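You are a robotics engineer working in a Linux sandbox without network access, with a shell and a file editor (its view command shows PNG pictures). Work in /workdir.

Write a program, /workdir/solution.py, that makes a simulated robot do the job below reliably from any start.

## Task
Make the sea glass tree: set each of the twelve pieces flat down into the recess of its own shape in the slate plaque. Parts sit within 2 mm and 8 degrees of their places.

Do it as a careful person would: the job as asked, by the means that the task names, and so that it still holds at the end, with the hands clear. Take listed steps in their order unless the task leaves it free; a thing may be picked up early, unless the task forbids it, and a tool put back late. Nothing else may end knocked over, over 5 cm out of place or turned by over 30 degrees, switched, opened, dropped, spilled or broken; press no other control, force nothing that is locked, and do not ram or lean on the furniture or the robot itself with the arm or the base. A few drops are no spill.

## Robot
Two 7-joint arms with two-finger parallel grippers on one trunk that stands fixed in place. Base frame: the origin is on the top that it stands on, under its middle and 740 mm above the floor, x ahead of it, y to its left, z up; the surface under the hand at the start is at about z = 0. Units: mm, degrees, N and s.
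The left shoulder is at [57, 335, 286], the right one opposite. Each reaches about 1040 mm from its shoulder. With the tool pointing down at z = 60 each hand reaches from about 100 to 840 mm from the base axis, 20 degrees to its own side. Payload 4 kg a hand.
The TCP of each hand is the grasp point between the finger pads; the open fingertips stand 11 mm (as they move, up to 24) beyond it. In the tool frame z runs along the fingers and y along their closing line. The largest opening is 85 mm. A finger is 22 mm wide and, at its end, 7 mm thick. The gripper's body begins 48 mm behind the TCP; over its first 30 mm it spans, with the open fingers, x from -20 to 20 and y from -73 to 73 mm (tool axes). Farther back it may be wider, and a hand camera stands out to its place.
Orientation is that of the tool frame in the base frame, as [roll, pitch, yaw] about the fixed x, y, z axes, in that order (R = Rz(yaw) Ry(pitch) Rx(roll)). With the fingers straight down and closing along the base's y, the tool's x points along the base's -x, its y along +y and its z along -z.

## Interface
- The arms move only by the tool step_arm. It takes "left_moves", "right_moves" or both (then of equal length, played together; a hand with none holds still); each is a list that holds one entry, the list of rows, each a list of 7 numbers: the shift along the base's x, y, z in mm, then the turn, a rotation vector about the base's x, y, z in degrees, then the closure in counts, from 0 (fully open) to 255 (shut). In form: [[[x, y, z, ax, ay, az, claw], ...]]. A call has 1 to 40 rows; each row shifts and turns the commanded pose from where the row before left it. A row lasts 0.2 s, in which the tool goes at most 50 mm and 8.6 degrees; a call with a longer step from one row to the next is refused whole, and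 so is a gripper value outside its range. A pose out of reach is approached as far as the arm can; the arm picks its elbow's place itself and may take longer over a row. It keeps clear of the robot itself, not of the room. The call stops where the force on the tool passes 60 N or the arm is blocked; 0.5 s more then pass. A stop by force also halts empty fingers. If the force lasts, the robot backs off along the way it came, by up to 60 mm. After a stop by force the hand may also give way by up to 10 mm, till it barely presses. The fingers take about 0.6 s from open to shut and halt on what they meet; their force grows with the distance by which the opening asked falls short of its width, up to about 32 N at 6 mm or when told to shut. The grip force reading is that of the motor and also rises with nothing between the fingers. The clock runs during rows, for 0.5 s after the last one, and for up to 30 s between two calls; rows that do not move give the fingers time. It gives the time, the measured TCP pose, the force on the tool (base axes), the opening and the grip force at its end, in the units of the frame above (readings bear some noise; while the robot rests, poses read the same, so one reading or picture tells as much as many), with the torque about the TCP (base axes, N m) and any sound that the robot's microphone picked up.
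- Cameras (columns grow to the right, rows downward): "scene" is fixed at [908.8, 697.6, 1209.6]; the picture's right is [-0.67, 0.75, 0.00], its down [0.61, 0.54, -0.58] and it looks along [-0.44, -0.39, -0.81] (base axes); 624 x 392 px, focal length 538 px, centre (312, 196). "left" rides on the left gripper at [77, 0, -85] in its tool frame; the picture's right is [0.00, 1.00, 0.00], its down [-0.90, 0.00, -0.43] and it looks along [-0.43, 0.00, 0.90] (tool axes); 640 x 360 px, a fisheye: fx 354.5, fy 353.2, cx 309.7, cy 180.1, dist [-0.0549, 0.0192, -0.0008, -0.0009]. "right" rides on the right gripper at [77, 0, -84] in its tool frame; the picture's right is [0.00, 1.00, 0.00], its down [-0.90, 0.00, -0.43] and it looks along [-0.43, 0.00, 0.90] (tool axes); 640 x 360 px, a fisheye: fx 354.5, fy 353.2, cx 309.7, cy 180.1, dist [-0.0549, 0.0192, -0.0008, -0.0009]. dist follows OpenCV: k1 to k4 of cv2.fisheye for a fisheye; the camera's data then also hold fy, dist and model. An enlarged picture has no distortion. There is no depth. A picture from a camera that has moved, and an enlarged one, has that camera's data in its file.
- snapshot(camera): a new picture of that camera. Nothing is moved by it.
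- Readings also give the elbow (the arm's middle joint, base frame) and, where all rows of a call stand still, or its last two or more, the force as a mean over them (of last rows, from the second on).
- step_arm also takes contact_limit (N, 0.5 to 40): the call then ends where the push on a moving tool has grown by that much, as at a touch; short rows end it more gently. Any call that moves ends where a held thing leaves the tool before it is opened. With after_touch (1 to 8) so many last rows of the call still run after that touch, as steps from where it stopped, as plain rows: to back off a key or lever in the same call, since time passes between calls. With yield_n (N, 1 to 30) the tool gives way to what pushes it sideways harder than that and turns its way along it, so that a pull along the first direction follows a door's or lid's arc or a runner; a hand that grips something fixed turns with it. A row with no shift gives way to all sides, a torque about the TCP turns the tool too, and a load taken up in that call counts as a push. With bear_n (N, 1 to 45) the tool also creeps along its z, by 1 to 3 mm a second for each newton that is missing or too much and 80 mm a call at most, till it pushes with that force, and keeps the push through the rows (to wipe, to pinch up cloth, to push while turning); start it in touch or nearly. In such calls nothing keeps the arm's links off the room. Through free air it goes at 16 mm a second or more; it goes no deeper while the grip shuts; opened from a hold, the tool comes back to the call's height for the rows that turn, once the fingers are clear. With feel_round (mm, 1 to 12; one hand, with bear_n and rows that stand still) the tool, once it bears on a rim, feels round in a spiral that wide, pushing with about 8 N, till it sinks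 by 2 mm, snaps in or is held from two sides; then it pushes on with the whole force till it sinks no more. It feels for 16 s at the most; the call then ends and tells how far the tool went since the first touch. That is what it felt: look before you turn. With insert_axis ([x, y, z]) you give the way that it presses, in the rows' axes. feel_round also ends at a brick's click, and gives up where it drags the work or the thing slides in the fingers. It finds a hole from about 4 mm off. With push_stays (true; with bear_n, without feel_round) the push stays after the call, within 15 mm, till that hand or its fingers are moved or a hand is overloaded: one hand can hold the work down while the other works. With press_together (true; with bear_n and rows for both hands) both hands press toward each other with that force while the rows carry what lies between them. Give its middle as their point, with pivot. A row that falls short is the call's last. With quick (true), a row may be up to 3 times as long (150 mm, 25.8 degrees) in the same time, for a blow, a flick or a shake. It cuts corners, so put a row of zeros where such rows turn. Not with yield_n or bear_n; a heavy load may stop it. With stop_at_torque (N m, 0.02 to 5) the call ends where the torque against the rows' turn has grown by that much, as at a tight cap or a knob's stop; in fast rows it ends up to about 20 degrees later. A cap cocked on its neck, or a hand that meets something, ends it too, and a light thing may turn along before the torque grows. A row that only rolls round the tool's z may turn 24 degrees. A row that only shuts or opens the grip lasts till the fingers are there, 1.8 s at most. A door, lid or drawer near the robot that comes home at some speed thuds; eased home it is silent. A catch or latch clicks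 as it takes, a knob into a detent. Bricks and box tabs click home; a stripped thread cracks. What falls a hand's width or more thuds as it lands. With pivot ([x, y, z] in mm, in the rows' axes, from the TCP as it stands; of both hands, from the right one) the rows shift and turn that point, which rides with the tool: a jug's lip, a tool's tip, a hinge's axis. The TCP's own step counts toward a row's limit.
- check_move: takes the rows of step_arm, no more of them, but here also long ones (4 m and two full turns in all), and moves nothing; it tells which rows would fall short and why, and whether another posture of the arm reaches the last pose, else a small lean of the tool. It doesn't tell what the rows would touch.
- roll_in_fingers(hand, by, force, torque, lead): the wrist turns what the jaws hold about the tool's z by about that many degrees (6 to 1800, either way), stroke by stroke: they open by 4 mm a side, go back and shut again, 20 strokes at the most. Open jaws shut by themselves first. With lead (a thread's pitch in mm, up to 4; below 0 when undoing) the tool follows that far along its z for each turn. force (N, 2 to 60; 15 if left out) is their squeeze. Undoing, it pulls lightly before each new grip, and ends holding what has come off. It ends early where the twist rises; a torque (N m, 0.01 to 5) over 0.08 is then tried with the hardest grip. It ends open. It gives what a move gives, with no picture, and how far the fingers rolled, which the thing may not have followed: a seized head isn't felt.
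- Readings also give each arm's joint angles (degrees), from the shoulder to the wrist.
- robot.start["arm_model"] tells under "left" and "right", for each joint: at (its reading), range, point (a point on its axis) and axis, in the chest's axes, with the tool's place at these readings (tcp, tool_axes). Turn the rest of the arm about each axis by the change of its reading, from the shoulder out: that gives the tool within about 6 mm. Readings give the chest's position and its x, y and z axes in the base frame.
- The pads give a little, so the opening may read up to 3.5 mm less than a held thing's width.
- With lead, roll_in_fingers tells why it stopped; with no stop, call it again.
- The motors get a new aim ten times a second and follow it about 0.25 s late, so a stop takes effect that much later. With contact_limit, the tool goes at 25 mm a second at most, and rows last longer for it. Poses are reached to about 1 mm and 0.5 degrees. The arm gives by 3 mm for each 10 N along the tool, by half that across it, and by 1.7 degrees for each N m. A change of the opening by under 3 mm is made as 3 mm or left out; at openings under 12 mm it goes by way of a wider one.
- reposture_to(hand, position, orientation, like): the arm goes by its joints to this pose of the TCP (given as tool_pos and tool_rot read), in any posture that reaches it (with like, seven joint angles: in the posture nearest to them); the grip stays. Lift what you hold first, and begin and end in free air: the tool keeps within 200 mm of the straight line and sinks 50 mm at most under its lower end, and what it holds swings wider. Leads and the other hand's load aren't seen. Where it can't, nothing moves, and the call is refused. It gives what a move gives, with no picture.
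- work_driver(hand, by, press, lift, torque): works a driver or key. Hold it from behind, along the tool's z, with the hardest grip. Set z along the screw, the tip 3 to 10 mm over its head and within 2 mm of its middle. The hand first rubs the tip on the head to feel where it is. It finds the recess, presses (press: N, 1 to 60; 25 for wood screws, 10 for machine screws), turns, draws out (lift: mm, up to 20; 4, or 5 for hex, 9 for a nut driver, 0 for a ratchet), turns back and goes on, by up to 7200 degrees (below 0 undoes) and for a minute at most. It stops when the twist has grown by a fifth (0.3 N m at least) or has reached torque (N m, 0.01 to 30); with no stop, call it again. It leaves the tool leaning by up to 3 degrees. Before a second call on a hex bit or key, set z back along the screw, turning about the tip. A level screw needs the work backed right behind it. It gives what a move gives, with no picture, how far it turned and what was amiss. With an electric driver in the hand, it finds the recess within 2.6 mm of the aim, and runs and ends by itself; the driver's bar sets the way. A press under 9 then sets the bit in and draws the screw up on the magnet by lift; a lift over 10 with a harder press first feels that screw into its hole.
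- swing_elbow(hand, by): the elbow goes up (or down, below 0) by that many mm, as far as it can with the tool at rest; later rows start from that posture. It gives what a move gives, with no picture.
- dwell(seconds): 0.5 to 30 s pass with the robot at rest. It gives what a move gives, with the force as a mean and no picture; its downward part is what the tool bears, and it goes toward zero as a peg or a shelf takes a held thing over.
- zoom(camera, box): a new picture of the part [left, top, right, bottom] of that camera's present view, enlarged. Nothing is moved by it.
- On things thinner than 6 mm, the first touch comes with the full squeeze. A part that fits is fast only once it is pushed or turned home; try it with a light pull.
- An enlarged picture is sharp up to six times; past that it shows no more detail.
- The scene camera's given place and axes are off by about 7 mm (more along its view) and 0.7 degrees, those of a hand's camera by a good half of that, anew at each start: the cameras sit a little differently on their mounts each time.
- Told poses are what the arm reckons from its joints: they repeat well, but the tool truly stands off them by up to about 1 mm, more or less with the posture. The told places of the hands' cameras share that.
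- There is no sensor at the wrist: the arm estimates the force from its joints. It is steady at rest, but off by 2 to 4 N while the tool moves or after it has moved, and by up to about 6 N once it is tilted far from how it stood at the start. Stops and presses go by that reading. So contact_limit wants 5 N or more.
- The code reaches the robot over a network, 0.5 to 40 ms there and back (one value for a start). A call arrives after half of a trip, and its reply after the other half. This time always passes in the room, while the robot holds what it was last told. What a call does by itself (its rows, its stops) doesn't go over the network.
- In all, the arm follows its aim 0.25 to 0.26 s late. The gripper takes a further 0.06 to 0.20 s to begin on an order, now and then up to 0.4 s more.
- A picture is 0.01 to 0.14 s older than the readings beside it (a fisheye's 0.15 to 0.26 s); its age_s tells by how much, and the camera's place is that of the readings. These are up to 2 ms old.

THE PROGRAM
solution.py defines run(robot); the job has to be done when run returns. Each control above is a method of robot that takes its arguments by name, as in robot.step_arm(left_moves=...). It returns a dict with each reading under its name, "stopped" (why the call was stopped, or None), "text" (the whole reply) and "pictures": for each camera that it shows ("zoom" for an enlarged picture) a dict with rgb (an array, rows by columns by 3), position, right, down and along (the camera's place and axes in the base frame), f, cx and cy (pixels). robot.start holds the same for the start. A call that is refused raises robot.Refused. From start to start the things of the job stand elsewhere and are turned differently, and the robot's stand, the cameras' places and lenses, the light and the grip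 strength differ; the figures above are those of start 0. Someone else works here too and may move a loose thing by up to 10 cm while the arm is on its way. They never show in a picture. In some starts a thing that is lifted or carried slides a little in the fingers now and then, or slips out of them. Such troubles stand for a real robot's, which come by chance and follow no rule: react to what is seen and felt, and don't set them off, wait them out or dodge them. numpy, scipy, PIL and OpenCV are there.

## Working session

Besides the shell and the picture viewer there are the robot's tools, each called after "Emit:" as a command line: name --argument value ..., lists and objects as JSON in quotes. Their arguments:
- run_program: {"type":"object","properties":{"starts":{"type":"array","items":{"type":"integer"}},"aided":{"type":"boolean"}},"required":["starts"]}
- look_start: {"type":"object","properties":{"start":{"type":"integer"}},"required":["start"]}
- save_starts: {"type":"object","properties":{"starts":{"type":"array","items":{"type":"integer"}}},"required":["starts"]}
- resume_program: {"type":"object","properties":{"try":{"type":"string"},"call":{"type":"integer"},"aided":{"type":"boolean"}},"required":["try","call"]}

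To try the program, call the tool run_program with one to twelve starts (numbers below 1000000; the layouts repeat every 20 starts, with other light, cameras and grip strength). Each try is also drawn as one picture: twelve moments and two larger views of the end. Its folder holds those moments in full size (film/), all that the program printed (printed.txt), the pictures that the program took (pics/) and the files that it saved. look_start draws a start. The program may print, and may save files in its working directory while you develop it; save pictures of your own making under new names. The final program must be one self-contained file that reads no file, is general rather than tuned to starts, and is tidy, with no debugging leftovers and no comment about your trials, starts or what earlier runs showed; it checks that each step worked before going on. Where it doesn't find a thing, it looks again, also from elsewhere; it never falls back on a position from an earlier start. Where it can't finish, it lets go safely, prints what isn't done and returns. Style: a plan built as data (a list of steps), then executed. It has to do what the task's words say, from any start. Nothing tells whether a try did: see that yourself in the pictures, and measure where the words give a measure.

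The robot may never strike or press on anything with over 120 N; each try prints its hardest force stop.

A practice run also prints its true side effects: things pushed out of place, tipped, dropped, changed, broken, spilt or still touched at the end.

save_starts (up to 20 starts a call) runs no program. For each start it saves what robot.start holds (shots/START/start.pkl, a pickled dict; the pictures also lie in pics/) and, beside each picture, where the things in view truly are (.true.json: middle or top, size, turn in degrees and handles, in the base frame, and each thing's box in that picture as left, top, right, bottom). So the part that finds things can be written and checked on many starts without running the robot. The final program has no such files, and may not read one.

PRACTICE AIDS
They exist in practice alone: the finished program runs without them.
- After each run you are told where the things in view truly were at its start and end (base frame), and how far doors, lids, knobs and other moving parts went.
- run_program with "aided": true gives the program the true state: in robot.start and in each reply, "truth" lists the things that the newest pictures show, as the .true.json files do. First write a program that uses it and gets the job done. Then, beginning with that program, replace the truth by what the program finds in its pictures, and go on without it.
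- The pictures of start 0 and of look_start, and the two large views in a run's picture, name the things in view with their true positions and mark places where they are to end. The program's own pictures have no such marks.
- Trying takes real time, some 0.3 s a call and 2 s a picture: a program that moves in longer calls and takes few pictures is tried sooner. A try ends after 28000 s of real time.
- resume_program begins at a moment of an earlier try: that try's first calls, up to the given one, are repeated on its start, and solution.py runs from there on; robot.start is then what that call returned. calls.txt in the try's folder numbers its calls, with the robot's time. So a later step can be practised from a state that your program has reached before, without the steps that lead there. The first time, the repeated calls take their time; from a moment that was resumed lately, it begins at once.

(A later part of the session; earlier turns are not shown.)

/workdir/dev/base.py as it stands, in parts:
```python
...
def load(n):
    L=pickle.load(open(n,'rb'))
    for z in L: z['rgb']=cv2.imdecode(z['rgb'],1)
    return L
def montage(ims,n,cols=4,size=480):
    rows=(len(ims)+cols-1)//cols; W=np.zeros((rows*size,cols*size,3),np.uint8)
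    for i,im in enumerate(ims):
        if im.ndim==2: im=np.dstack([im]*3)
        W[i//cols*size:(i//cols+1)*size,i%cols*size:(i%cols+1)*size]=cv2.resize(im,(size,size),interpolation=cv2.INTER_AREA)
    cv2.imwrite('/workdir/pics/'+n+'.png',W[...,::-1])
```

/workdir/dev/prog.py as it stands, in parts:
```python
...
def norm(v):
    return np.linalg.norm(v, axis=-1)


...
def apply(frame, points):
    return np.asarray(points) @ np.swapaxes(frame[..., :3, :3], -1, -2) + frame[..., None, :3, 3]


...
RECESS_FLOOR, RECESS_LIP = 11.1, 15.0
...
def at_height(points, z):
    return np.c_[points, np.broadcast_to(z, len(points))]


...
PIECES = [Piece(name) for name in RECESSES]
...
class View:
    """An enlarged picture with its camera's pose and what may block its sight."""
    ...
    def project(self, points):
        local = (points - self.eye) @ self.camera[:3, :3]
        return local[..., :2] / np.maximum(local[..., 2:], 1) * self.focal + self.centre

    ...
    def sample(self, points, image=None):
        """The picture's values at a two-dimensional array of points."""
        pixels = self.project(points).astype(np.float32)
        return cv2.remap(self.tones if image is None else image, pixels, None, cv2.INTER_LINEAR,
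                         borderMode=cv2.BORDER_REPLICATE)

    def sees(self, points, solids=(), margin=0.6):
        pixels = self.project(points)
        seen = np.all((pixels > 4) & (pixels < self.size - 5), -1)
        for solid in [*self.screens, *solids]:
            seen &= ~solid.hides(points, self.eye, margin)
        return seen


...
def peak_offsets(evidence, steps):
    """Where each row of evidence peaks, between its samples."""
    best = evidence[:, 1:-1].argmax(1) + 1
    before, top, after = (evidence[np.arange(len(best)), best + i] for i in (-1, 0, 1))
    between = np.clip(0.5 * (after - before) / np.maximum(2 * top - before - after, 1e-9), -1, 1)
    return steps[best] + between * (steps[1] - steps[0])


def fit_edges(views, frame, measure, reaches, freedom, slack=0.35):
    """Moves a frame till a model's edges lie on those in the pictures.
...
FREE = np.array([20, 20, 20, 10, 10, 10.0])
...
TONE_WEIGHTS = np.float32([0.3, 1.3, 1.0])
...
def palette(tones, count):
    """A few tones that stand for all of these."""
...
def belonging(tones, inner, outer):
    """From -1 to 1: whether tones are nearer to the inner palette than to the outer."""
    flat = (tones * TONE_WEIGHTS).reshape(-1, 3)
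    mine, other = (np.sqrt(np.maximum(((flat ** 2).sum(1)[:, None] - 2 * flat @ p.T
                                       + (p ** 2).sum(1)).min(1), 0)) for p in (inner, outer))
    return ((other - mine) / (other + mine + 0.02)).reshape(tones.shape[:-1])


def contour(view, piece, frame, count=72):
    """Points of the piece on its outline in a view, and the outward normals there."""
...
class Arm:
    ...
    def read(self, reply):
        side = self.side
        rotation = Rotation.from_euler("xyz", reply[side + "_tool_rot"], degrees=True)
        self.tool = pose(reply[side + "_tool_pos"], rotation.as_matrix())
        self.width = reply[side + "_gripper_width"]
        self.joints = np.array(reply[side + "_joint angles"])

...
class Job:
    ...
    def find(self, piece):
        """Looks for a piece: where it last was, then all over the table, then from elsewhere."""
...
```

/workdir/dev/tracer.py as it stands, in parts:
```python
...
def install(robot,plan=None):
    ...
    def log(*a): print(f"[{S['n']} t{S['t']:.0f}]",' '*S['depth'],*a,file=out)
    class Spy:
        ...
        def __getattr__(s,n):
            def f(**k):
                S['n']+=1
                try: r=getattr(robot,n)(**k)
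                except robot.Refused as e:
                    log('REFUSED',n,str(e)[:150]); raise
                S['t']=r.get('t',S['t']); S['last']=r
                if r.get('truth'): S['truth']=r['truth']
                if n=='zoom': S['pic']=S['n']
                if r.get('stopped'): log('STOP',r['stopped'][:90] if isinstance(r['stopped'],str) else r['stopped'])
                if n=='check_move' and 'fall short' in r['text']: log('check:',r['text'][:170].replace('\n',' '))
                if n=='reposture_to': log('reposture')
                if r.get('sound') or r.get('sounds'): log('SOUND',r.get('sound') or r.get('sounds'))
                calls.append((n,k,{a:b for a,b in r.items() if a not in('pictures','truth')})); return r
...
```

```bash
cd /workdir; wc -l src/*.py | tail -12; wc runs/009_start6/trace.txt; cut -c1-210 runs/009_start6/trace.txt | head -120
```

```text
   22 src/00_head.py
   88 src/10_geom.py
  177 src/20_things.py
  370 src/30_vision.py
   95 src/35_chart.py
  208 src/40_arm.py
   79 src/50_grasps.py
  162 src/60_scene.py
  440 src/70_job.py
 1641 total
  601  6733 38535 runs/009_start6/trace.txt
[0 t0]  SURVEY
[31 t43]   plq1 err0.14 seen1.00 [-0.2  0.3 -4.4  0.5 -0.1 -0.1]
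[34 t47]   plq3 err0.14 seen1.00 [ 0.2 -0.4 -6.3  0.4 -0.1  0.1]
[37 t53]   plq5 err0.16 seen1.00 [ 0.7  0.3 -5.5 -0.3 -0.2 -0.1]
[40 t56]   plq7 err0.18 seen0.86 [-0.   0.8 -7.4 -0.1  0.2  0.1]
[45 t69]   plq9 err0.17 seen1.00 [-0.5 -0.5 -7.  -0.6 -0.2  0.2]
[48 t72]   plq11 err0.15 seen1.00 [ 0.1  0.2 -4.2 -0.7 -0.1 -0.2]
[51 t80]   plq13 err0.14 seen1.00 [-0.   0.1 -4.2  0.3  0.6 -0.2]
[54 t84]   plq15 err0.15 seen0.86 [-0.2  1.  -5.1  0.4 -0.4 -0.1]
[54 t84]  plaque [317.6 -18.1   0. ] yaw87 tilt0 ['[ 326.4 -273.2   -0. ] yaw92 tilt0', '[338.5 227.4  -0. ] yaw87 tilt0'] [array([ 1.9, -3.6, -6.7, -0.6,  0.2,  0. ]), array([ 1.4,  2.2, -5.8, -0.3,  0.3,  0. 
[63 t100]   rec16 aqua 3 #7 [434.4 337.8   6.5] yaw126 tilt0 err0.10 d0.10 [0.4]
[72 t109]   rec17 brown 3 #11 [231.7 331.4   6.4] yaw-2 tilt0 err0.11 d0.11 [0.42]
[81 t118]   rec18 blue 3 #5 [330.4 284.9  24.6] yaw-98 tilt1 err0.06 d0.07 [0.37, 0.54]
[90 t128]   rec19 aqua 3 #6 [416.6 264.6  24.4] yaw160 tilt0 err0.06 d0.06 [0.34]
[99 t137]   rec20 green 3 #4 [209.2 261.7  14.8] yaw175 tilt55 err0.14 d0.16 [0.46, 0.54]
[108 t151]   rec21 aqua 3 #2 [335.  189.7  24.5] yaw147 tilt0 err0.07 d0.07 [0.35]
[119 t170]   rec22 white 3 #3 [ 195.8 -176.4   10.5] yaw98 tilt46 err0.14 d0.16 [0.36, 0.52]
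[128 t179]   rec23 blue 3 #10 [ 251.1 -205.7   23.8] yaw-77 tilt1 err0.06 d0.07 []
[137 t191]   rec24 yellow 3 #0 [ 455.9 -248.5   15.4] yaw-90 tilt50 err0.17 d0.20 [0.39, 0.44]
[146 t205]   rec25 green 3 #1 [ 476.8 -303.6    6.3] yaw-172 tilt0 err0.14 d0.14 [0.22]
[155 t215]   rec26 white 3 #8 [ 324.4 -332.2   24.1] yaw-114 tilt0 err0.11 d0.11 [0.31, 0.31]
[164 t226]   rec27 green 3 #9 [ 265.4 -369.3   17.2] yaw79 tilt50 err0.17 d0.21 [0.37, 0.37]
[164 t226]  plan cost 1.3
[164 t226]  PICK right #8 grasp(w27 flaw0.1 appr[ 0.  0. -1.] at[ 1.   1.5 23.5])
[168 t236]   fit28 pick #8 err0.10 seen1.0 [ 0.2 -0.   0.1  0.  -0.   0.2]
[171 t240]   settle [-0.7 -0.1 -0.1 -0.  -0.1  0.3]
[172 t241]   feel left 0.2 [ 0.3  0.1  0.3  0.2  0.3 -0.1] F [-0.2  1.8  1. ]
[173 t243]   closed 27.2 vs 27.1
[175 t245]   fit29 measure_grip #8 err0.14 seen0.9 [ 0.2 -0.3 -0.1 -0.5  0.1 -0.2]
[175 t245]  SEAT right
[178 t252]   fit30 measure_grip #8 err0.14 seen0.7 [ 0.   0.3 -0.  -0.2 -0.   0.2]
[178 t252]   plq31 err0.08 seen0.35 [ 0.3  0.2 -0.  -0.  -0.  -0.1]
[181 t256]   feel left 0.3 [ 0.2  0.1  0.3  0.2 -0.3  0.3] F [-1.   1.4  2.6]
[184 t259]   fit32 is_seated #8 err0.13 seen0.6 [ 0.8  0.   0.   0.   0.  -0. ]
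[184 t259]  plan cost 0.2
[184 t259]  PICK right #1 grasp(w31 flaw0.1 appr[ 0.  0. -1.] at[-1.6  4.  23.2])
[187 t263]   fit33 pick #1 err0.07 seen1.0 [ 0.7  0.1  0.1 -0.   0.  -0. ]
[190 t266]   settle [ 0.1  0.3  0.7  0.3 -0.2 -0.1]
[191 t268]   feel left -0.6 [-0.4 -0.3 -0.6 -0.   0.2 -0. ] F [-0.8 -0.2  1.4]
[192 t269]   closed 31.2 vs 31.1
[194 t271]   fit34 measure_grip #1 err0.09 seen0.8 [-0.   0.  -0.1  0.1 -0.3 -0.6]
[194 t271]  SEAT right
[197 t275]   fit35 measure_grip #1 err0.13 seen0.8 [ 0.2 -0.  -0.1 -0.  -0.  -0.1]
[197 t275]   plq36 err0.06 seen0.32 [ 0.5  0.2 -0.1  0.  -0.   0. ]
[200 t279]   settle [-0.2  0.7  0.1  0.4 -0.2 -0.2]
[201 t280]   feel left 0.3 [-0.4 -0.5  0.3 -0.   0.1 -0.1] F [-2.6  1.3  1.5]
[204 t283]   fit37 is_seated #1 err0.23 seen0.7 [ 1.1  1.3  0.   0.  -0.   0.2]
[204 t283]  plan cost 0.5
[204 t283]  PICK left #10 grasp(w29 flaw0.1 appr[ 0.  0. -1.] at[-4.  -1.3 23.4])
[209 t294]   fit38 pick #10 err0.08 seen1.0 [-0.6  0.   0.1  0.   0.  -0.1]
[212 t298]   feel left -0.2 [ 0.1 -0.3 -0.2  0.3 -0.2  0.2] F [-1.5  0.4  1.5]
[213 t299]   closed 28.8 vs 28.8
[214 t300]   STOP stopped in row 5 (left hand): the held thing left the tool; the commanded pose is now the 
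[214 t300]   TROUBLE pick the left arm stopped short
[214 t300]  SEAT left
[217 t307]   TROUBLE seat it is not in the fingers
[217 t307]  FIND #10
[226 t319]   rec39 blue 3 #10 [390.7  59.9  11.9] yaw87 tilt2 err0.14 d0.26 [0.44, 0.58]
[229 t325]   rec40 blue 4 #10 [390.4  59.5  12.5] yaw87 tilt1 err0.14 d0.26 [0.47]
[232 t328]   rec41 blue 5 #10 [389.5  59.   11.3] yaw87 tilt1 err0.14 d0.27 []
[235 t332]   rec42 blue 6 #10 [390.6  59.3  12.1] yaw87 tilt1 err0.14 d0.27 [0.48]
[235 t332]   SURVEY
[261 t366]   plaque [318. -18.   0.] yaw87 tilt0 ['[ 326.3 -273.3    0. ] yaw92 tilt0', '[338.4 227.5  -0. ] yaw87 tilt0'] [array([ 1.9, -3.6, -6.7, -0.6,  0.2,  0. ]), array([ 1.4,  2.2, -5.8, -0.3,  0.3,  0. 
[270 t390]    rec43 blue 3 #10 [ 246.8 -215.1   23.9] yaw-78 tilt0 err0.08 d0.08 []
[270 t390]  plan cost 0.6
[270 t390]  PICK left #10 grasp(w30 flaw0.1 appr[ 0.  0. -1.] at[-4.5  3.2 23.3])
[275 t402]   fit44 pick #10 err0.05 seen1.0 [-0.7  0.5  0.1  0.  -0.  -0.3]
[278 t406]   feel left -0.3 [-0.   0.6 -0.3  0.2 -0.3  0.2] F [-0.5 -0.8 -0.7]
[279 t408]   closed 30.0 vs 29.9
[281 t409]   fit45 measure_grip #10 err0.07 seen0.8 [-0.  -0.1  0.   0.2  0.  -0.2]
[281 t409]  LAY_DOWN left
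[284 t415]   feel left 0.0 [-0.5  0.   0.   0.   0.1  0. ] F [-0.7 -0.9  1.5]
[287 t418]   fit46 lay_down #10 err0.06 seen1.0 [ 0.3  0.4  0.1  0.  -0.   0.5]
[287 t418]  plan cost 0.2
[287 t418]  PICK left #10 grasp(w29 flaw0.1 appr[ 0.  0. -1.] at[-4.  -1.3 23.4])
[290 t424]   fit47 pick #10 err0.09 seen1.0 [ 0.1 -0.2  0.1  0.   0.   0.3]
[293 t427]   settle [ 0.7  0.3  0.7  0.2  0.3 -0.2]
[294 t429]   feel left -0.5 [-0.3 -0.  -0.5 -0.1  0.  -0.2] F [-0.6  0.5  0.8]
[295 t431]   closed 28.5 vs 28.8
[297 t432]   fit48 measure_grip #10 err0.05 seen0.7 [ 0.2 -0.7 -0.   0.7  0.4  0.3]
[297 t432]  LAY_DOWN left
[300 t436]   feel left 0.7 [-0.2  0.4  0.7 -0.2  0.1 -0.1] F [ 0.8 -1.2  1.2]
[303 t439]   fit49 lay_down #10 err0.07 seen1.0 [-0.6  0.4  0.1  0.   0.  -0.4]
[303 t439]  plan cost 0.2
[303 t439]  PICK left #10 grasp(w29 flaw0.1 appr[ 0.  0. -1.] at[-4.  -1.3 23.4])
[306 t442]   fit50 pick #10 err0.08 seen1.0 [0.2 0.2 0.1 0.  0.  0. ]
[308 t445]   feel left -0.3 [-0.8 -0.1 -0.3 -0.2  0.1 -0. ] F [-1.2  0.7  1.4]
[309 t446]   closed 28.5 vs 28.8
[311 t448]   fit51 measure_grip #10 err0.11 seen0.9 [-0.1 -0.9 -0.   0.1  0.  -0.3]
[311 t448]  LAY_DOWN left
[314 t452]   feel left -0.7 [-0.1 -0.1 -0.7 -0.   0.1 -0.2] F [-0.2  1.4  0.8]
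[317 t455]   fit52 lay_down #10 err0.06 seen1.0 [ 0.1  0.9  0.1  0.   0.  -0.2]
[317 t455]  plan cost 0.2
[317 t455]  PICK left #10 grasp(w29 flaw0.1 appr[ 0.  0. -1.] at[-4.  -1.3 23.4])
[320 t457]   fit53 pick #10 err0.06 seen1.0 [ 0.1 -0.5  0.1  0.   0.  -0. ]
[324 t462]   feel left -0.4 [ 0.1  0.1 -0.4 -0.1  0.   0.2] F [-0.1 -1.3  2.8]
[325 t464]   closed 28.5 vs 28.8
[327 t465]   fit54 measure_grip #10 err0.07 seen0.7 [-0.1 -0.6 -0.   0.3 -0.1 -0.3]
[327 t465]  LAY_DOWN left
[330 t469]   feel left -0.3 [-0.1  0.2 -0.2  0.3  0.1  0.2] F [-0.4  0.1  0.1]
[333 t472]   fit55 lay_down #10 err0.06 seen1.0 [0.2 1.4 0.1 0.  0.  0.3]
[333 t472]  plan cost 0.2
[333 t472]  PICK left #10 grasp(w30 flaw0.1 appr[ 0.  0. -1.] at[-4.5  3.2 23.3])
[336 t478]   fit56 pick #10 err0.06 seen1.0 [ 0.1  0.2  0.1  0.  -0.  -0.1]
[339 t482]   feel left 0.2 [ 0.6  0.1  0.2  0.1 -0.1  0.3] F [ 2.1 -1.6  0.6]
[340 t484]   closed 30.0 vs 29.9
[342 t485]   fit57 measure_grip #10 err0.07 seen0.8 [-0.2  0.2 -0.1 -0.3 -0.2 -0. ]
[342 t485]  LAY_DOWN left
[345 t489]   feel left 0.0 [-0.  -0.3  0.   0.1  0.  -0. ] F [-0.1 -0.3  2.4]
[348 t492]   fit58 lay_down #10 err0.06 seen1.0 [ 0.2 -0.3  0.1  0.  -0.  -0.5]
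[348 t492]  plan cost 0.2
[348 t492]  PICK left #10 grasp(w30 flaw0.1 appr[ 0.  0. -1.] at[-4.5  3.2 23.3])
[351 t499]   fit59 pick #10 err0.08 seen1.0 [ 0.4 -0.4  0.1  0.   0.   0.2]
[353 t502]   feel left 0.1 [ 0.1 -0.1  0.1 -0.   0.  -0. ] F [0.3 1.3 1.4]
[354 t504]   closed 30.0 vs 29.9
[356 t506]   fit60 measure_grip #10 err0.09 seen0.7 [-0.3  0.2 -0.2  0.7  1.1  0.2]
[356 t506]  LAY_DOWN left
[359 t510]   feel left 0.3 [ 0.5  0.1  0.3 -0.1  0.1 -0.2] F [-2.6  0.1  1.4]
[362 t513]   fit61 lay_down #10 err0.07 seen1.0 [ 0.4 -0.4  0.   0.  -0.   0. ]
[362 t513]  plan cost 0.2
```

```bash
cd /workdir; cat > dev/tv.py <<'E'
import sys,re,glob
# compact trace view: one line per piece with anomalies
for d in sys.argv[1:]:
  for f in sorted(glob.glob(f'/workdir/runs/{d}*/trace.txt')):
    print('==',f.split('/')[-2]); line=''; cur=None
    for l in open(f):
        m=re.match(r'\[(\d+) t(\d+)\]\s+(.*)',l.rstrip())
        if not m: line+=' | '+l.strip()[:110]; continue
        n,t,s=m.groups(); w=s.split()
        if w[0] in('PICK','FIND','NUDGE'):
            k=[x for x in w if x.startswith('#')][0]
            if k!=cur: print(line[:1500]); line=f'{k}@{n}'; cur=k
            fl=re.search(r'flaw(\S+)',s); line+=' '+(w[1][0].upper()+'pick'+(f'({fl[1]})' if float(fl[1])>.5 else '') if w[0]=='PICK' else w[0].lower())
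        elif w[0] in('SEAT','LAY_DOWN','HAND_OVER','SURVEY','REVIEW'): line+=' '+w[0].lower()
        elif w[0]=='TROUBLE': line+=f' !![{n}:{" ".join(w[2:])[:48]}]'
        elif w[0] in('STOP','REFUSED','SOUND'): line+=f' [{n}:{s[s.find(":")+1:][:36] if w[0]=="STOP" else s[:60]}]'
        elif w[0]=='reposture': line+=' reposture'
        elif w[0]=='check:': line+=' x'
        elif w[0].startswith('rec'):
            e=re.search(r' d(\S+)',s)
            if not e or float(e[1])>.22: line+=f' {w[0]}:{w[1][:3]}{w[2]}:{e[1] if e else "none"}'
        elif w[0].startswith(('fit','plq')):
            e=float(re.search(r'err(\S+)',s)[1]); v=[abs(float(x)) for x in s[s.rindex('[')+1:-1].split()]
            if e>.22 or (w[0][0]=='f' and (max(v[:3])>1.8 or max(v[3:])>4)): line+=f' {w[0]}({w[1][:4]} e{e} {max(v[:3])}mm {max(v[3:])}d)'
        elif w[0]=='feel' and float(w[2])>1.3: line+=f' left{w[2]}'
    print(line[:1500],f'end t{t}')
E
python3 dev/tv.py 009
```

```text
== 009_start6
 survey
#8@164 Rpick seat
#1@184 Rpick seat fit37(is_s e0.23 1.3mm 0.2d)
#10@204 Lpick [214: the held thing left the tool; the c] !![214:the left arm stopped short] seat !![217:it is not in the fingers] find rec39:blu3:0.26 rec40:blu4:0.26 rec41:blu5:0.27 rec42:blu6:0.27 survey Lpick lay_down Lpick lay_down Lpick lay_down Lpick lay_down Lpick lay_down Lpick lay_down Lpick lay_down Rpick lay_down Rpick lay_down Rpick lay_down Rpick lay_down
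#2@440 Lpick seat fit79(meas e0.28 1.0mm 1.4d) fit88(meas e0.08 1.7mm 11.8d) fit91(meas e0.08 2.8mm 12.1d) fit92(meas e0.08 2.8mm 3.9d)
#6@462 Lpick seat [479: the force on the tool changed by as]
#5@482 Rpick seat
#11@504 Rpick seat
#7@524 Lpick seat !![546:it does not sit in its recess] find rec117:aqu3:0.23 rec118:aqu4:0.24 Rpick fit122(meas e0.24 1.2mm 1.2d) fit125(meas e0.11 3.7mm 2.6d) fit126(meas e0.11 3.8mm 12.3d) fit130(meas e0.11 2.1mm 2.8d) fit131(meas e0.11 2.0mm 12.3d) fit135(meas e0.11 3.8mm 3.1d) fit136(meas e0.11 3.6mm 12.0d) lay_down [579: the force on the tool changed by as] left1.4 Rpick lay_down Rpick lay_down Rpick lay_down [624: the force on the tool changed by as] left2.9 Rpick lay_down Rpick lay_down Rpick lay_down Rpick lay_down Rpick lay_down Lpick lay_down Lpick lay_down
#9@737 Rpick seat
#0@757 Rpick(0.8) lay_down Lpick seat
#3@795 Lpick(1.3) lay_down Rpick seat
#4@833 Rpick(1.5) lay_down Lpick seat
#10@871 Rpick seat fit202(is_s e0.32 0.5mm 2.5d)
#7@893 Lpick seat fit207(is_s e0.44 0.7mm 5.2d) !![913:it does not sit in its recess] find rec208:aqu3:0.25 rec209:aqu4:0.25 Lpick fit213(meas e0.24 0.7mm 2.0d) fit221(meas e0.07 2.0mm 1.6d) fit222(meas e0.08 1.8mm 10.3d) fit225(meas e0.07 3.5mm 13.1d) fit226(meas e0.08 3.3mm 1.8d) fit227(meas e0.09 3.1mm 10.0d) lay_down [946: the held thing left the tool; the c] !![948:it is not in the fingers] find rec229:aqu3:none survey Lpick seat fit235(is_s e0.37 0.4mm 1.4d) !![1015:it does not sit in its recess] find rec237:aqu4:0.23 rec238:aqu5:0.24 Lpick fit240(pick e0.3 1.2mm 1.9d) lay_down left1.4 Lpick lay_down Lpick lay_down Rpick lay_down Lpick lay_down Lpick(0.7) lay_down Lpick(0.7) lay_down Lpick(0.7) [1159: the held thing left the tool; the c] !![1159:the left arm stopped short] lay_down !![1161:it is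 not in the fingers] | File "/workdir/dev/tracer.py", line 83, in run | try: prog.run(spy) | ~~~~~~~~^^^^^ | File "/workdir/dev/prog.py", line 1639, in run | job.execute(PLAN) | ~~~~~~~~~~~^^^^^^ | File "/workdir/dev/prog.py", line 1228, in execute | getattr(self, step.action)(*step.arguments) | ~~~~~~~~~~~~~~~~~~~~~~~~~~^^^^^^^^^^^^^^^^^ | File "/workdir/dev/prog.py", line 1627, in place_all | self.execute([Step("place", (piece,)) for piece in sorted(set(PIECES) - scene.seated, key=order)]) | ~~~~~~~~~~~~^^^^^^^^^^^^^^^^^^^^^^^^^^^^^^^^^^^^^^^^^^^^^^^^^^^^^^^^^^^^^^^^^^^^^^^^^^^^^^^^^^^^^^ | File "/workdir/dev/prog.py", line 1228, in execute | getattr(self, step.action)(*step.ar end t1624
```

View /workdir/runs/009_start6/film.png

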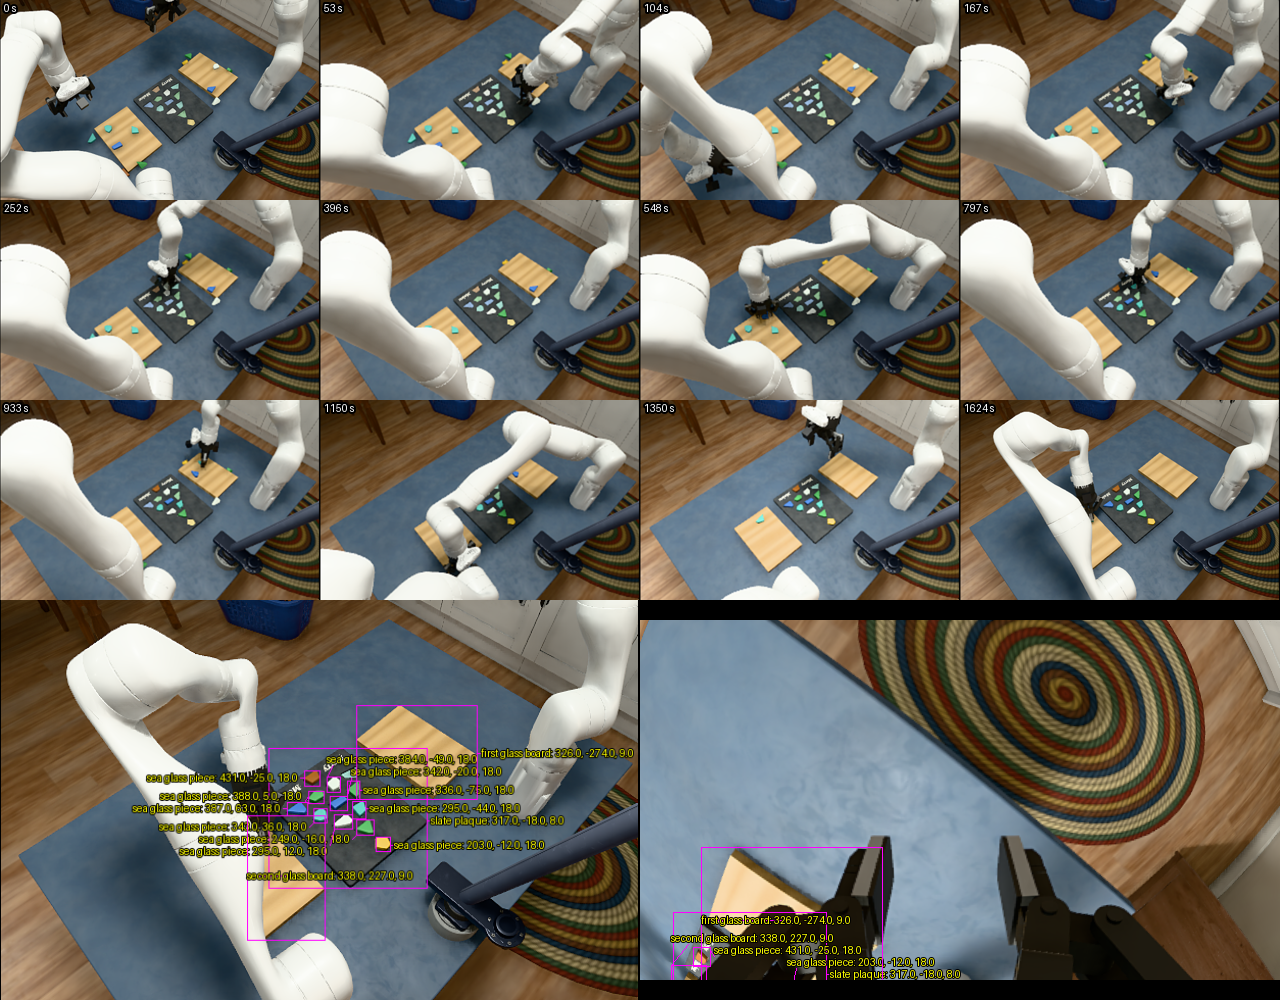

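```bash
cd /workdir; ls runs/009_start6/pics | sed -n '1,12p'; du -sh runs/009_start6; sed -n '160,170p' runs/009_start6/calls.txt | cut -c1-150; grep -n "STOP" runs/009_start6/trace.txt | head -2; python3 - <<'E'
import pickle
C=pickle.load(open('/workdir/runs/009_start6/calls.pkl','rb'))
print(C[213][2]['text'][:1200]); print(C[213][2].keys())
E
```

```text
000_left.json
000_left.png
000_right.json
000_right.png
000_scene.json
000_scene.png
006_zoom.json
006_zoom.png
007_zoom.json
007_zoom.png
011_zoom.json
011_zoom.png
127M	runs/009_start6
160 221.6 s step_arm
161 221.6 s zoom
162 221.7 s check_move
163 225.6 s step_arm
164 225.6 s zoom
165 226.5 s check_move
166 235.0 s step_arm
167 236.5 s step_arm
168 236.5 s zoom
169 238.1 s step_arm
170 239.0 s step_arm
53:[214 t300]   STOP stopped in row 5 (left hand): the held thing left the tool; the commanded pose is now the 
194:[479 t662]    STOP stopped in row 4 (left hand): the force on the tool changed by as much as was asked; the c
t: 300.4
left_tool_pos: [248.5, -202.7, 92.6]
left_tool_rot: [-179.6, -0.9, 54.3]
left_contact_force: [-0.7, 0.4, 1.7]
left_mean force: [-0.36, -0.36, 1.62]
left_wrist_torque: [-0.09, -0.13, 0.0]
left_gripper_width: 0.0
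left_grasp_force: 28.8
left_joint angles: [59.8, 48.8, -20.7, 75.8, 18.6, 59.5, -138.1]
left_elbow: [223.0, 59.9, 563.9]
right_tool_pos: [330.1, -660.3, 249.8]
right_tool_rot: [-179.8, 0.1, -49.8]
right_contact_force: [-2.3, 1.1, 0.9]
right_mean force: [-2.29, 1.03, 0.97]
right_wrist_torque: [-0.1, -0.4, 0.02]
right_gripper_width: 38.0
right_grasp_force: 0.0
right_joint angles: [-19.3, 22.6, 44.9, 95.2, -17.1, 69.4, 18.3]
right_elbow: [214.1, -392.2, 673.0]
left joints allow a turn about the tool's z of: [340.0, -90.0]
chest position: [-0.1, -0.0, 285.8]
chest axes: [[1.0, 0.0, 0.0], [0.0, 1.0, 0.0], [0.0, 0.0, 1.0]]
stopped in row 5 (left hand): the held thing left the tool; the commanded pose is now the measured one
dict_keys(['stopped', 'text', 't', 'left_tool_pos', 'left_tool_rot', 'left_contact_force', 'left_mean force', 'left_wrist_torque', 'left_gripper_width', 'left_grasp_force', 'left_joint angles', 'left_elbow', 'right_tool_pos', 'right_tool_rot', 'right_contact_force', 'right_mean force', 'right_wrist_torque', 'right_gripper_width', 'right_grasp_force', 'right_joint angles', 'right_elbow', "left joints allow a turn about the tool's z of", 'chest position', 'chest axes', 'stopped in row 5 (left hand)'])
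```

```bash
cd /workdir; cat > dev/fv.py <<'E'
from util import *
import glob
def rundir(d): return sorted(glob.glob(f'/workdir/runs/{d}*'))[-1]
_c={}
def getfits(d):
    d=rundir(d)
    if d not in _c: _c[d]=pickle.load(open(d+'/fits.pkl','rb'))
    return d,_c[d]
def views(d,e):
    V=[]
    for n,cam,f,c,scr in e['views']:
        rgb=cv2.imread(f'{d}/pics/{n:03d}_zoom.png')[...,::-1].copy()
        v=View(dict(rgb=rgb,right=cam[:3,0],down=cam[:3,1],along=cam[:3,2],position=cam[:3,3],f=f,cx=c[0],cy=c[1]),screens=scr); v.rgb=rgb; V.append(v)
    return V
def draw(v,piece,frame,solids=(),im=None,col=(255,0,255),r=2):
    im=v.rgb.copy() if im is None else im
    p,n=contour(v,piece,frame,90); s=v.sees(p,solids)
    for u,ok in zip(v.project(p),s): cv2.circle(im,tuple(np.round(u).astype(int)),r,col if ok else (90,90,0),-1)
    return im
def show(d,i,nv=6):
    d,F=getfits(d); e=F[i]; V=views(d,e); ims=[]
    for v in V[:nv]:
        if e['kind']=='rec': im=draw(v,PIECES[e['res'][0][0]],e['res'][0][1],e['solids']) if e['res'] else v.rgb.copy()
        elif e['kind']=='fit': im=draw(v,PIECES[e['piece']],e['res'],e['solids'],draw(v,PIECES[e['piece']],e['frame'],col=(255,255,255),r=1))
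        else:
            im=v.rgb.copy()
            for k in e['empty']: cv2.polylines(im,[np.round(v.project(apply(e['res'],at_height(PIECES[k].recess,RECESS_LIP)))).astype(np.int32)],True,(255,0,255),1)
        cv2.putText(im,str(i),(5,30),0,1,(255,0,0),2); ims.append(im)
    return ims
if __name__=='__main__':
    ims=[];d=None
    for a in sys.argv[1:]:
        if '_' in a: d=a
        elif a[0]=='p': ims.append(cv2.imread(f'{rundir(d)}/pics/{int(a[1:]):03d}_zoom.png')[...,::-1])
        else: ims+=show(d,int(a.split(':')[0]),int((a+':6').split(':')[1]))
    n=len(ims); montage(ims,'a',min(n,4),400 if n>3 else 500)
E
cd dev; python3 fv.py 009_ 37 79 202 207 235 122 117:2
```

```text
[ WARN:0@0.320] global loadsave.cpp:275 findDecoder imread_('/workdir/runs/009_start6/pics/204_zoom.png'): can't open/read file: check file path/integrity
Traceback (most recent call last):
  File "/workdir/dev/fv.py", line 35, in <module>
    else: ims+=show(d,int(a.split(':')[0]),int((a+':6').split(':')[1]))
               ~~~~^^^^^^^^^^^^^^^^^^^^^^^^^^^^^^^^^^^^^^^^^^^^^^^^^^^^
  File "/workdir/dev/fv.py", line 21, in show
    d,F=getfits(d); e=F[i]; V=views(d,e); ims=[]
                              ~~~~~^^^^^
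  File "/workdir/dev/fv.py", line 12, in views
    rgb=cv2.imread(f'{d}/pics/{n:03d}_zoom.png')[...,::-1].copy()
        ~~~~~~~~~~~~~~~~~~~~~~~~~~~~~~~~~~~~~~~~^^^^^^^^^^
TypeError: 'NoneType' object is not subscriptable
```

View /workdir/pics/a.png

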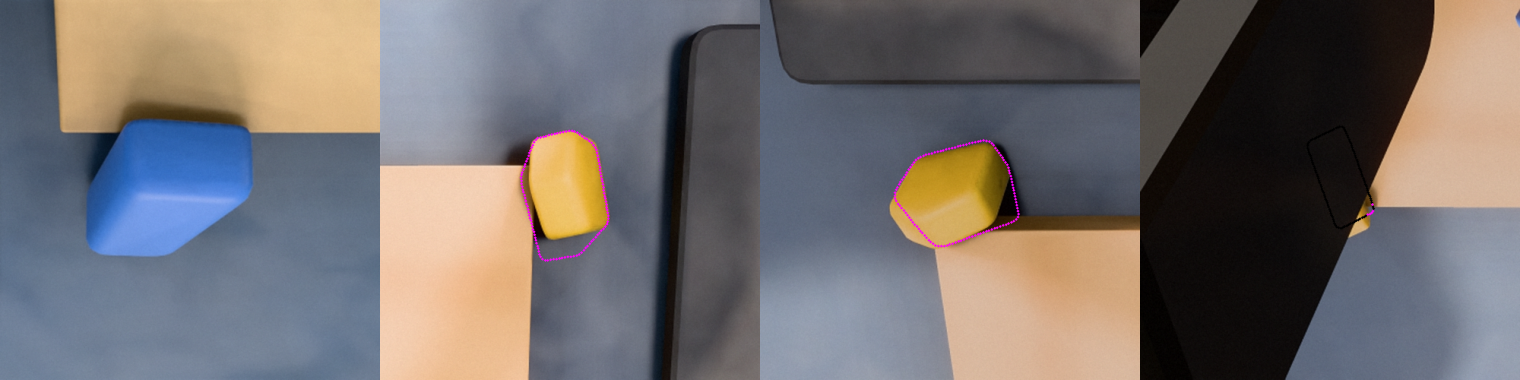

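```bash
cd /workdir/dev; python3 - <<'E'
s=open('fv.py').read()
s=s.replace('''def views(d,e):''','''_p={}
def pic(d,n):
    if d not in _p:
        C=pickle.load(open(d+'/calls.pkl','rb')); ns=[i+1 for i,c in enumerate(C) if c[0]=='zoom']
        _p[d]=dict(zip(ns,sorted(glob.glob(d+'/pics/*_zoom.png'),key=lambda f:int(f.split('/')[-1].split('_')[0]))))
    return cv2.imread(_p[d][n])[...,::-1].copy()
def views(d,e):''')
s=s.replace("rgb=cv2.imread(f'{d}/pics/{n:03d}_zoom.png')[...,::-1].copy()","rgb=pic(d,n)").replace("cv2.imread(f'{rundir(d)}/pics/{int(a[1:]):03d}_zoom.png')[...,::-1]","pic(rundir(d),int(a[1:]))")
open('fv.py','w').write(s)
s=open('tracer.py').read()
s=s.replace("log('REFUSED',n,str(e)[:150]); raise","log('REFUSED',n,str(e)[:150]); calls.append(('refused',k,{})); raise")
open('tracer.py','w').write(s)
E
python3 fv.py 009_ 37 79 202 207 235 122 117:2
```

```text
(no output)
```

View /workdir/pics/a.png

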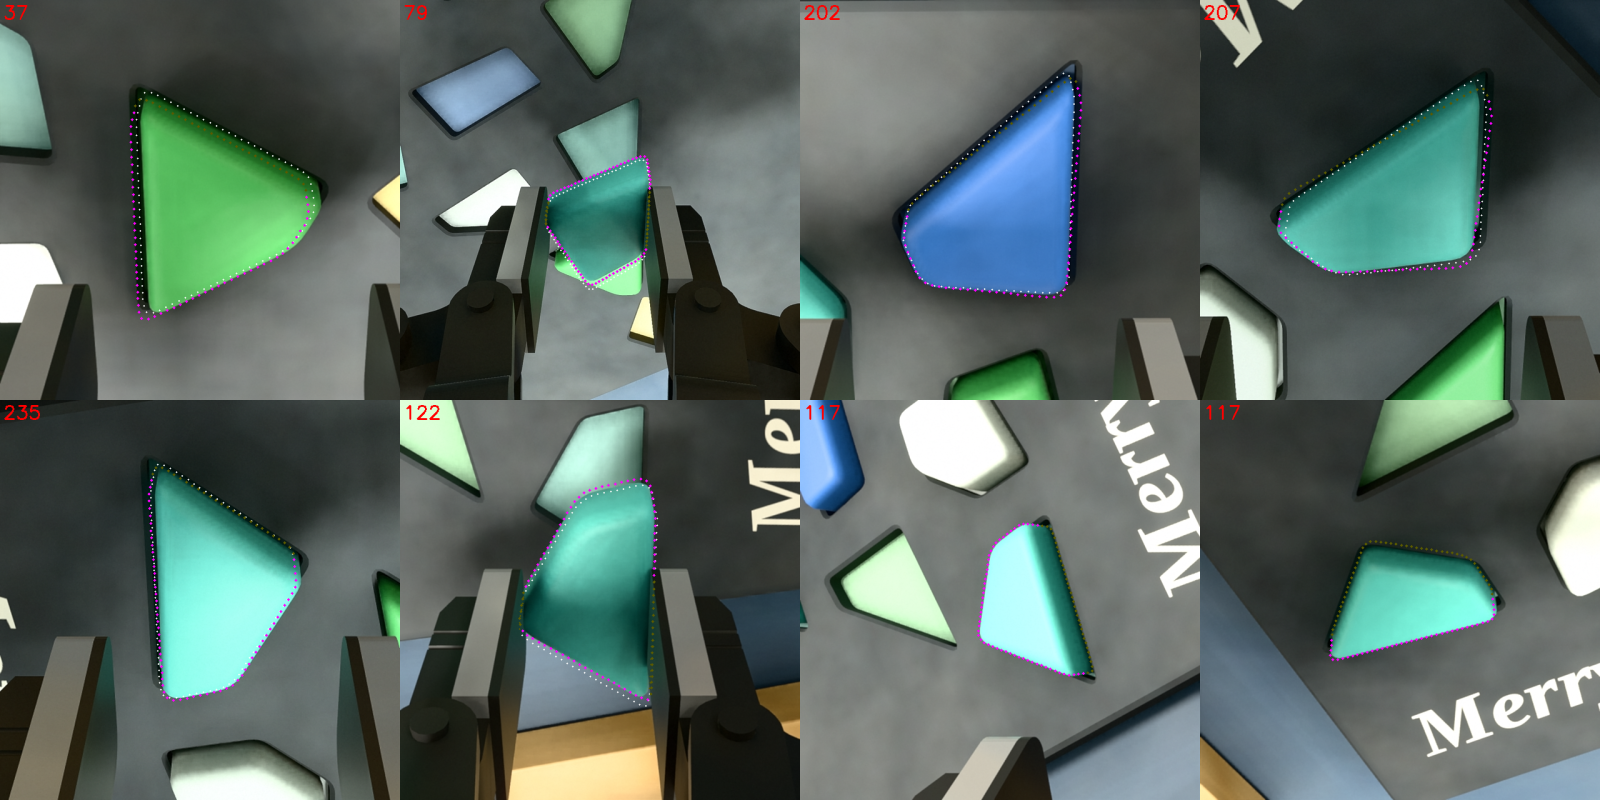

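```bash
cd /workdir/dev; cat > t_fit.py <<'E'
from fv import *
import prog
def make(dark=True,cw=.8,deep=(.6,0),mode=0,nin=8,reaches0=(3,2,1.5,1.2,1.2)):
  def fit_piece(views, piece, frame, solids=(), reaches=reaches0, freedom=FREE):
    def measure(view, there, reach):
        points, normals = contour(view, piece, there)
        seen = view.sees(points, solids) & view.sees(points - normals, solids)
        if seen.sum() < 8: return points[:0], normals[:0], np.zeros(0), 0.0
        points, normals = points[seen], normals[seen]
        middle = there[:3, 3] + 0 * points
        dp = points - (deep[0] * reach+deep[1]) * normals
        inner = dp[:, None] + np.linspace(0, 0.8, 8)[:, None] * (middle - dp)[:, None]
        outer = points[:, None] + (0.6 * reach + np.arange(8) * 0.5)[:, None] * normals[:, None]
        inner, outer = (palette(view.sample(p).reshape(-1, 3), n) for p, n in ((inner, nin), (outer, 14)))
        if dark: outer=np.r_[outer,np.array([[2.8,0,0],[3.3,0,0]])*TONE_WEIGHTS]
        steps = np.linspace(-reach, reach, 33)
        tones = view.sample(points[:, None] + steps[:, None] * normals[:, None])
        bel=belonging(tones, inner, outer)
        region = np.cumsum(bel, 1) * (steps[1] - steps[0])
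        t=tones*TONE_WEIGHTS
        if mode==1: t=np.exp(np.stack([tones[...,0]+(2*tones[...,1]-tones[...,2])/3,tones[...,0]-(tones[...,1]+tones[...,2])/3,tones[...,0]+(2*tones[...,2]-tones[...,1])/3],-1))
        change = norm(ndimage.gaussian_filter1d(t, 1.0, axis=1, order=1, mode="nearest"))
        change /= change.max(1, keepdims=True) + 1e-6
        return points, normals, peak_offsets(region + cw * change, steps), seen.mean()
    fit = fit_edges(views, frame, measure, reaches, freedom); fit.piece=piece; return fit
  return fit_piece
cases=[]
for r in sys.argv[1:]:
    d,F=getfits(r); last=None
    for i,e in enumerate(F):
        if e['kind']=='fit' and e['views'][0][0]!=last:
            last=e['views'][0][0]
            if e['by']=='is_seated' or e['err']>.15 or i%4==0: cases.append((i,e,views(d,e)))
print(len(cases))
for name,k in dict(base=dict(dark=False),dark={},lin=dict(mode=1),cw4=dict(cw=.4),lincw4=dict(mode=1,cw=.4),deep=dict(mode=1,deep=(.6,.5)),lincw15=dict(mode=1,cw=1.5)).items():
    f=make(**k); E={}
    for i,e,V in cases: E.setdefault(e['by'],[]).append(f(V,PIECES[e['piece']],e['frame'],e['solids'],**e['k']).error)
    print(name,*[f"{b[:5]} {np.mean(x):.3f}/{np.max(x):.2f}/{(np.array(x)>.2).sum()}" for b,x in E.items()])
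E
python3 t_fit.py 009_
```

```text
55
base pick 0.106/0.30/2 is_se 0.202/0.44/5 measu 0.126/0.28/4 lay_d 0.061/0.12/0
dark pick 0.106/0.30/2 is_se 0.202/0.44/5 measu 0.126/0.28/4 lay_d 0.060/0.12/0
lin pick 0.074/0.17/0 is_se 0.068/0.13/0 measu 0.094/0.22/2 lay_d 0.071/0.13/0
cw4 pick 0.101/0.28/1 is_se 0.169/0.41/5 measu 0.125/0.25/4 lay_d 0.059/0.11/0
lincw4 pick 0.070/0.16/0 is_se 0.086/0.23/2 measu 0.096/0.21/2 lay_d 0.063/0.13/0
deep pick 0.074/0.18/0 is_se 0.068/0.13/0 measu 0.094/0.22/2 lay_d 0.068/0.13/0
lincw15 pick 0.078/0.18/0 is_se 0.069/0.13/0 measu 0.112/0.27/3 lay_d 0.079/0.13/0
```

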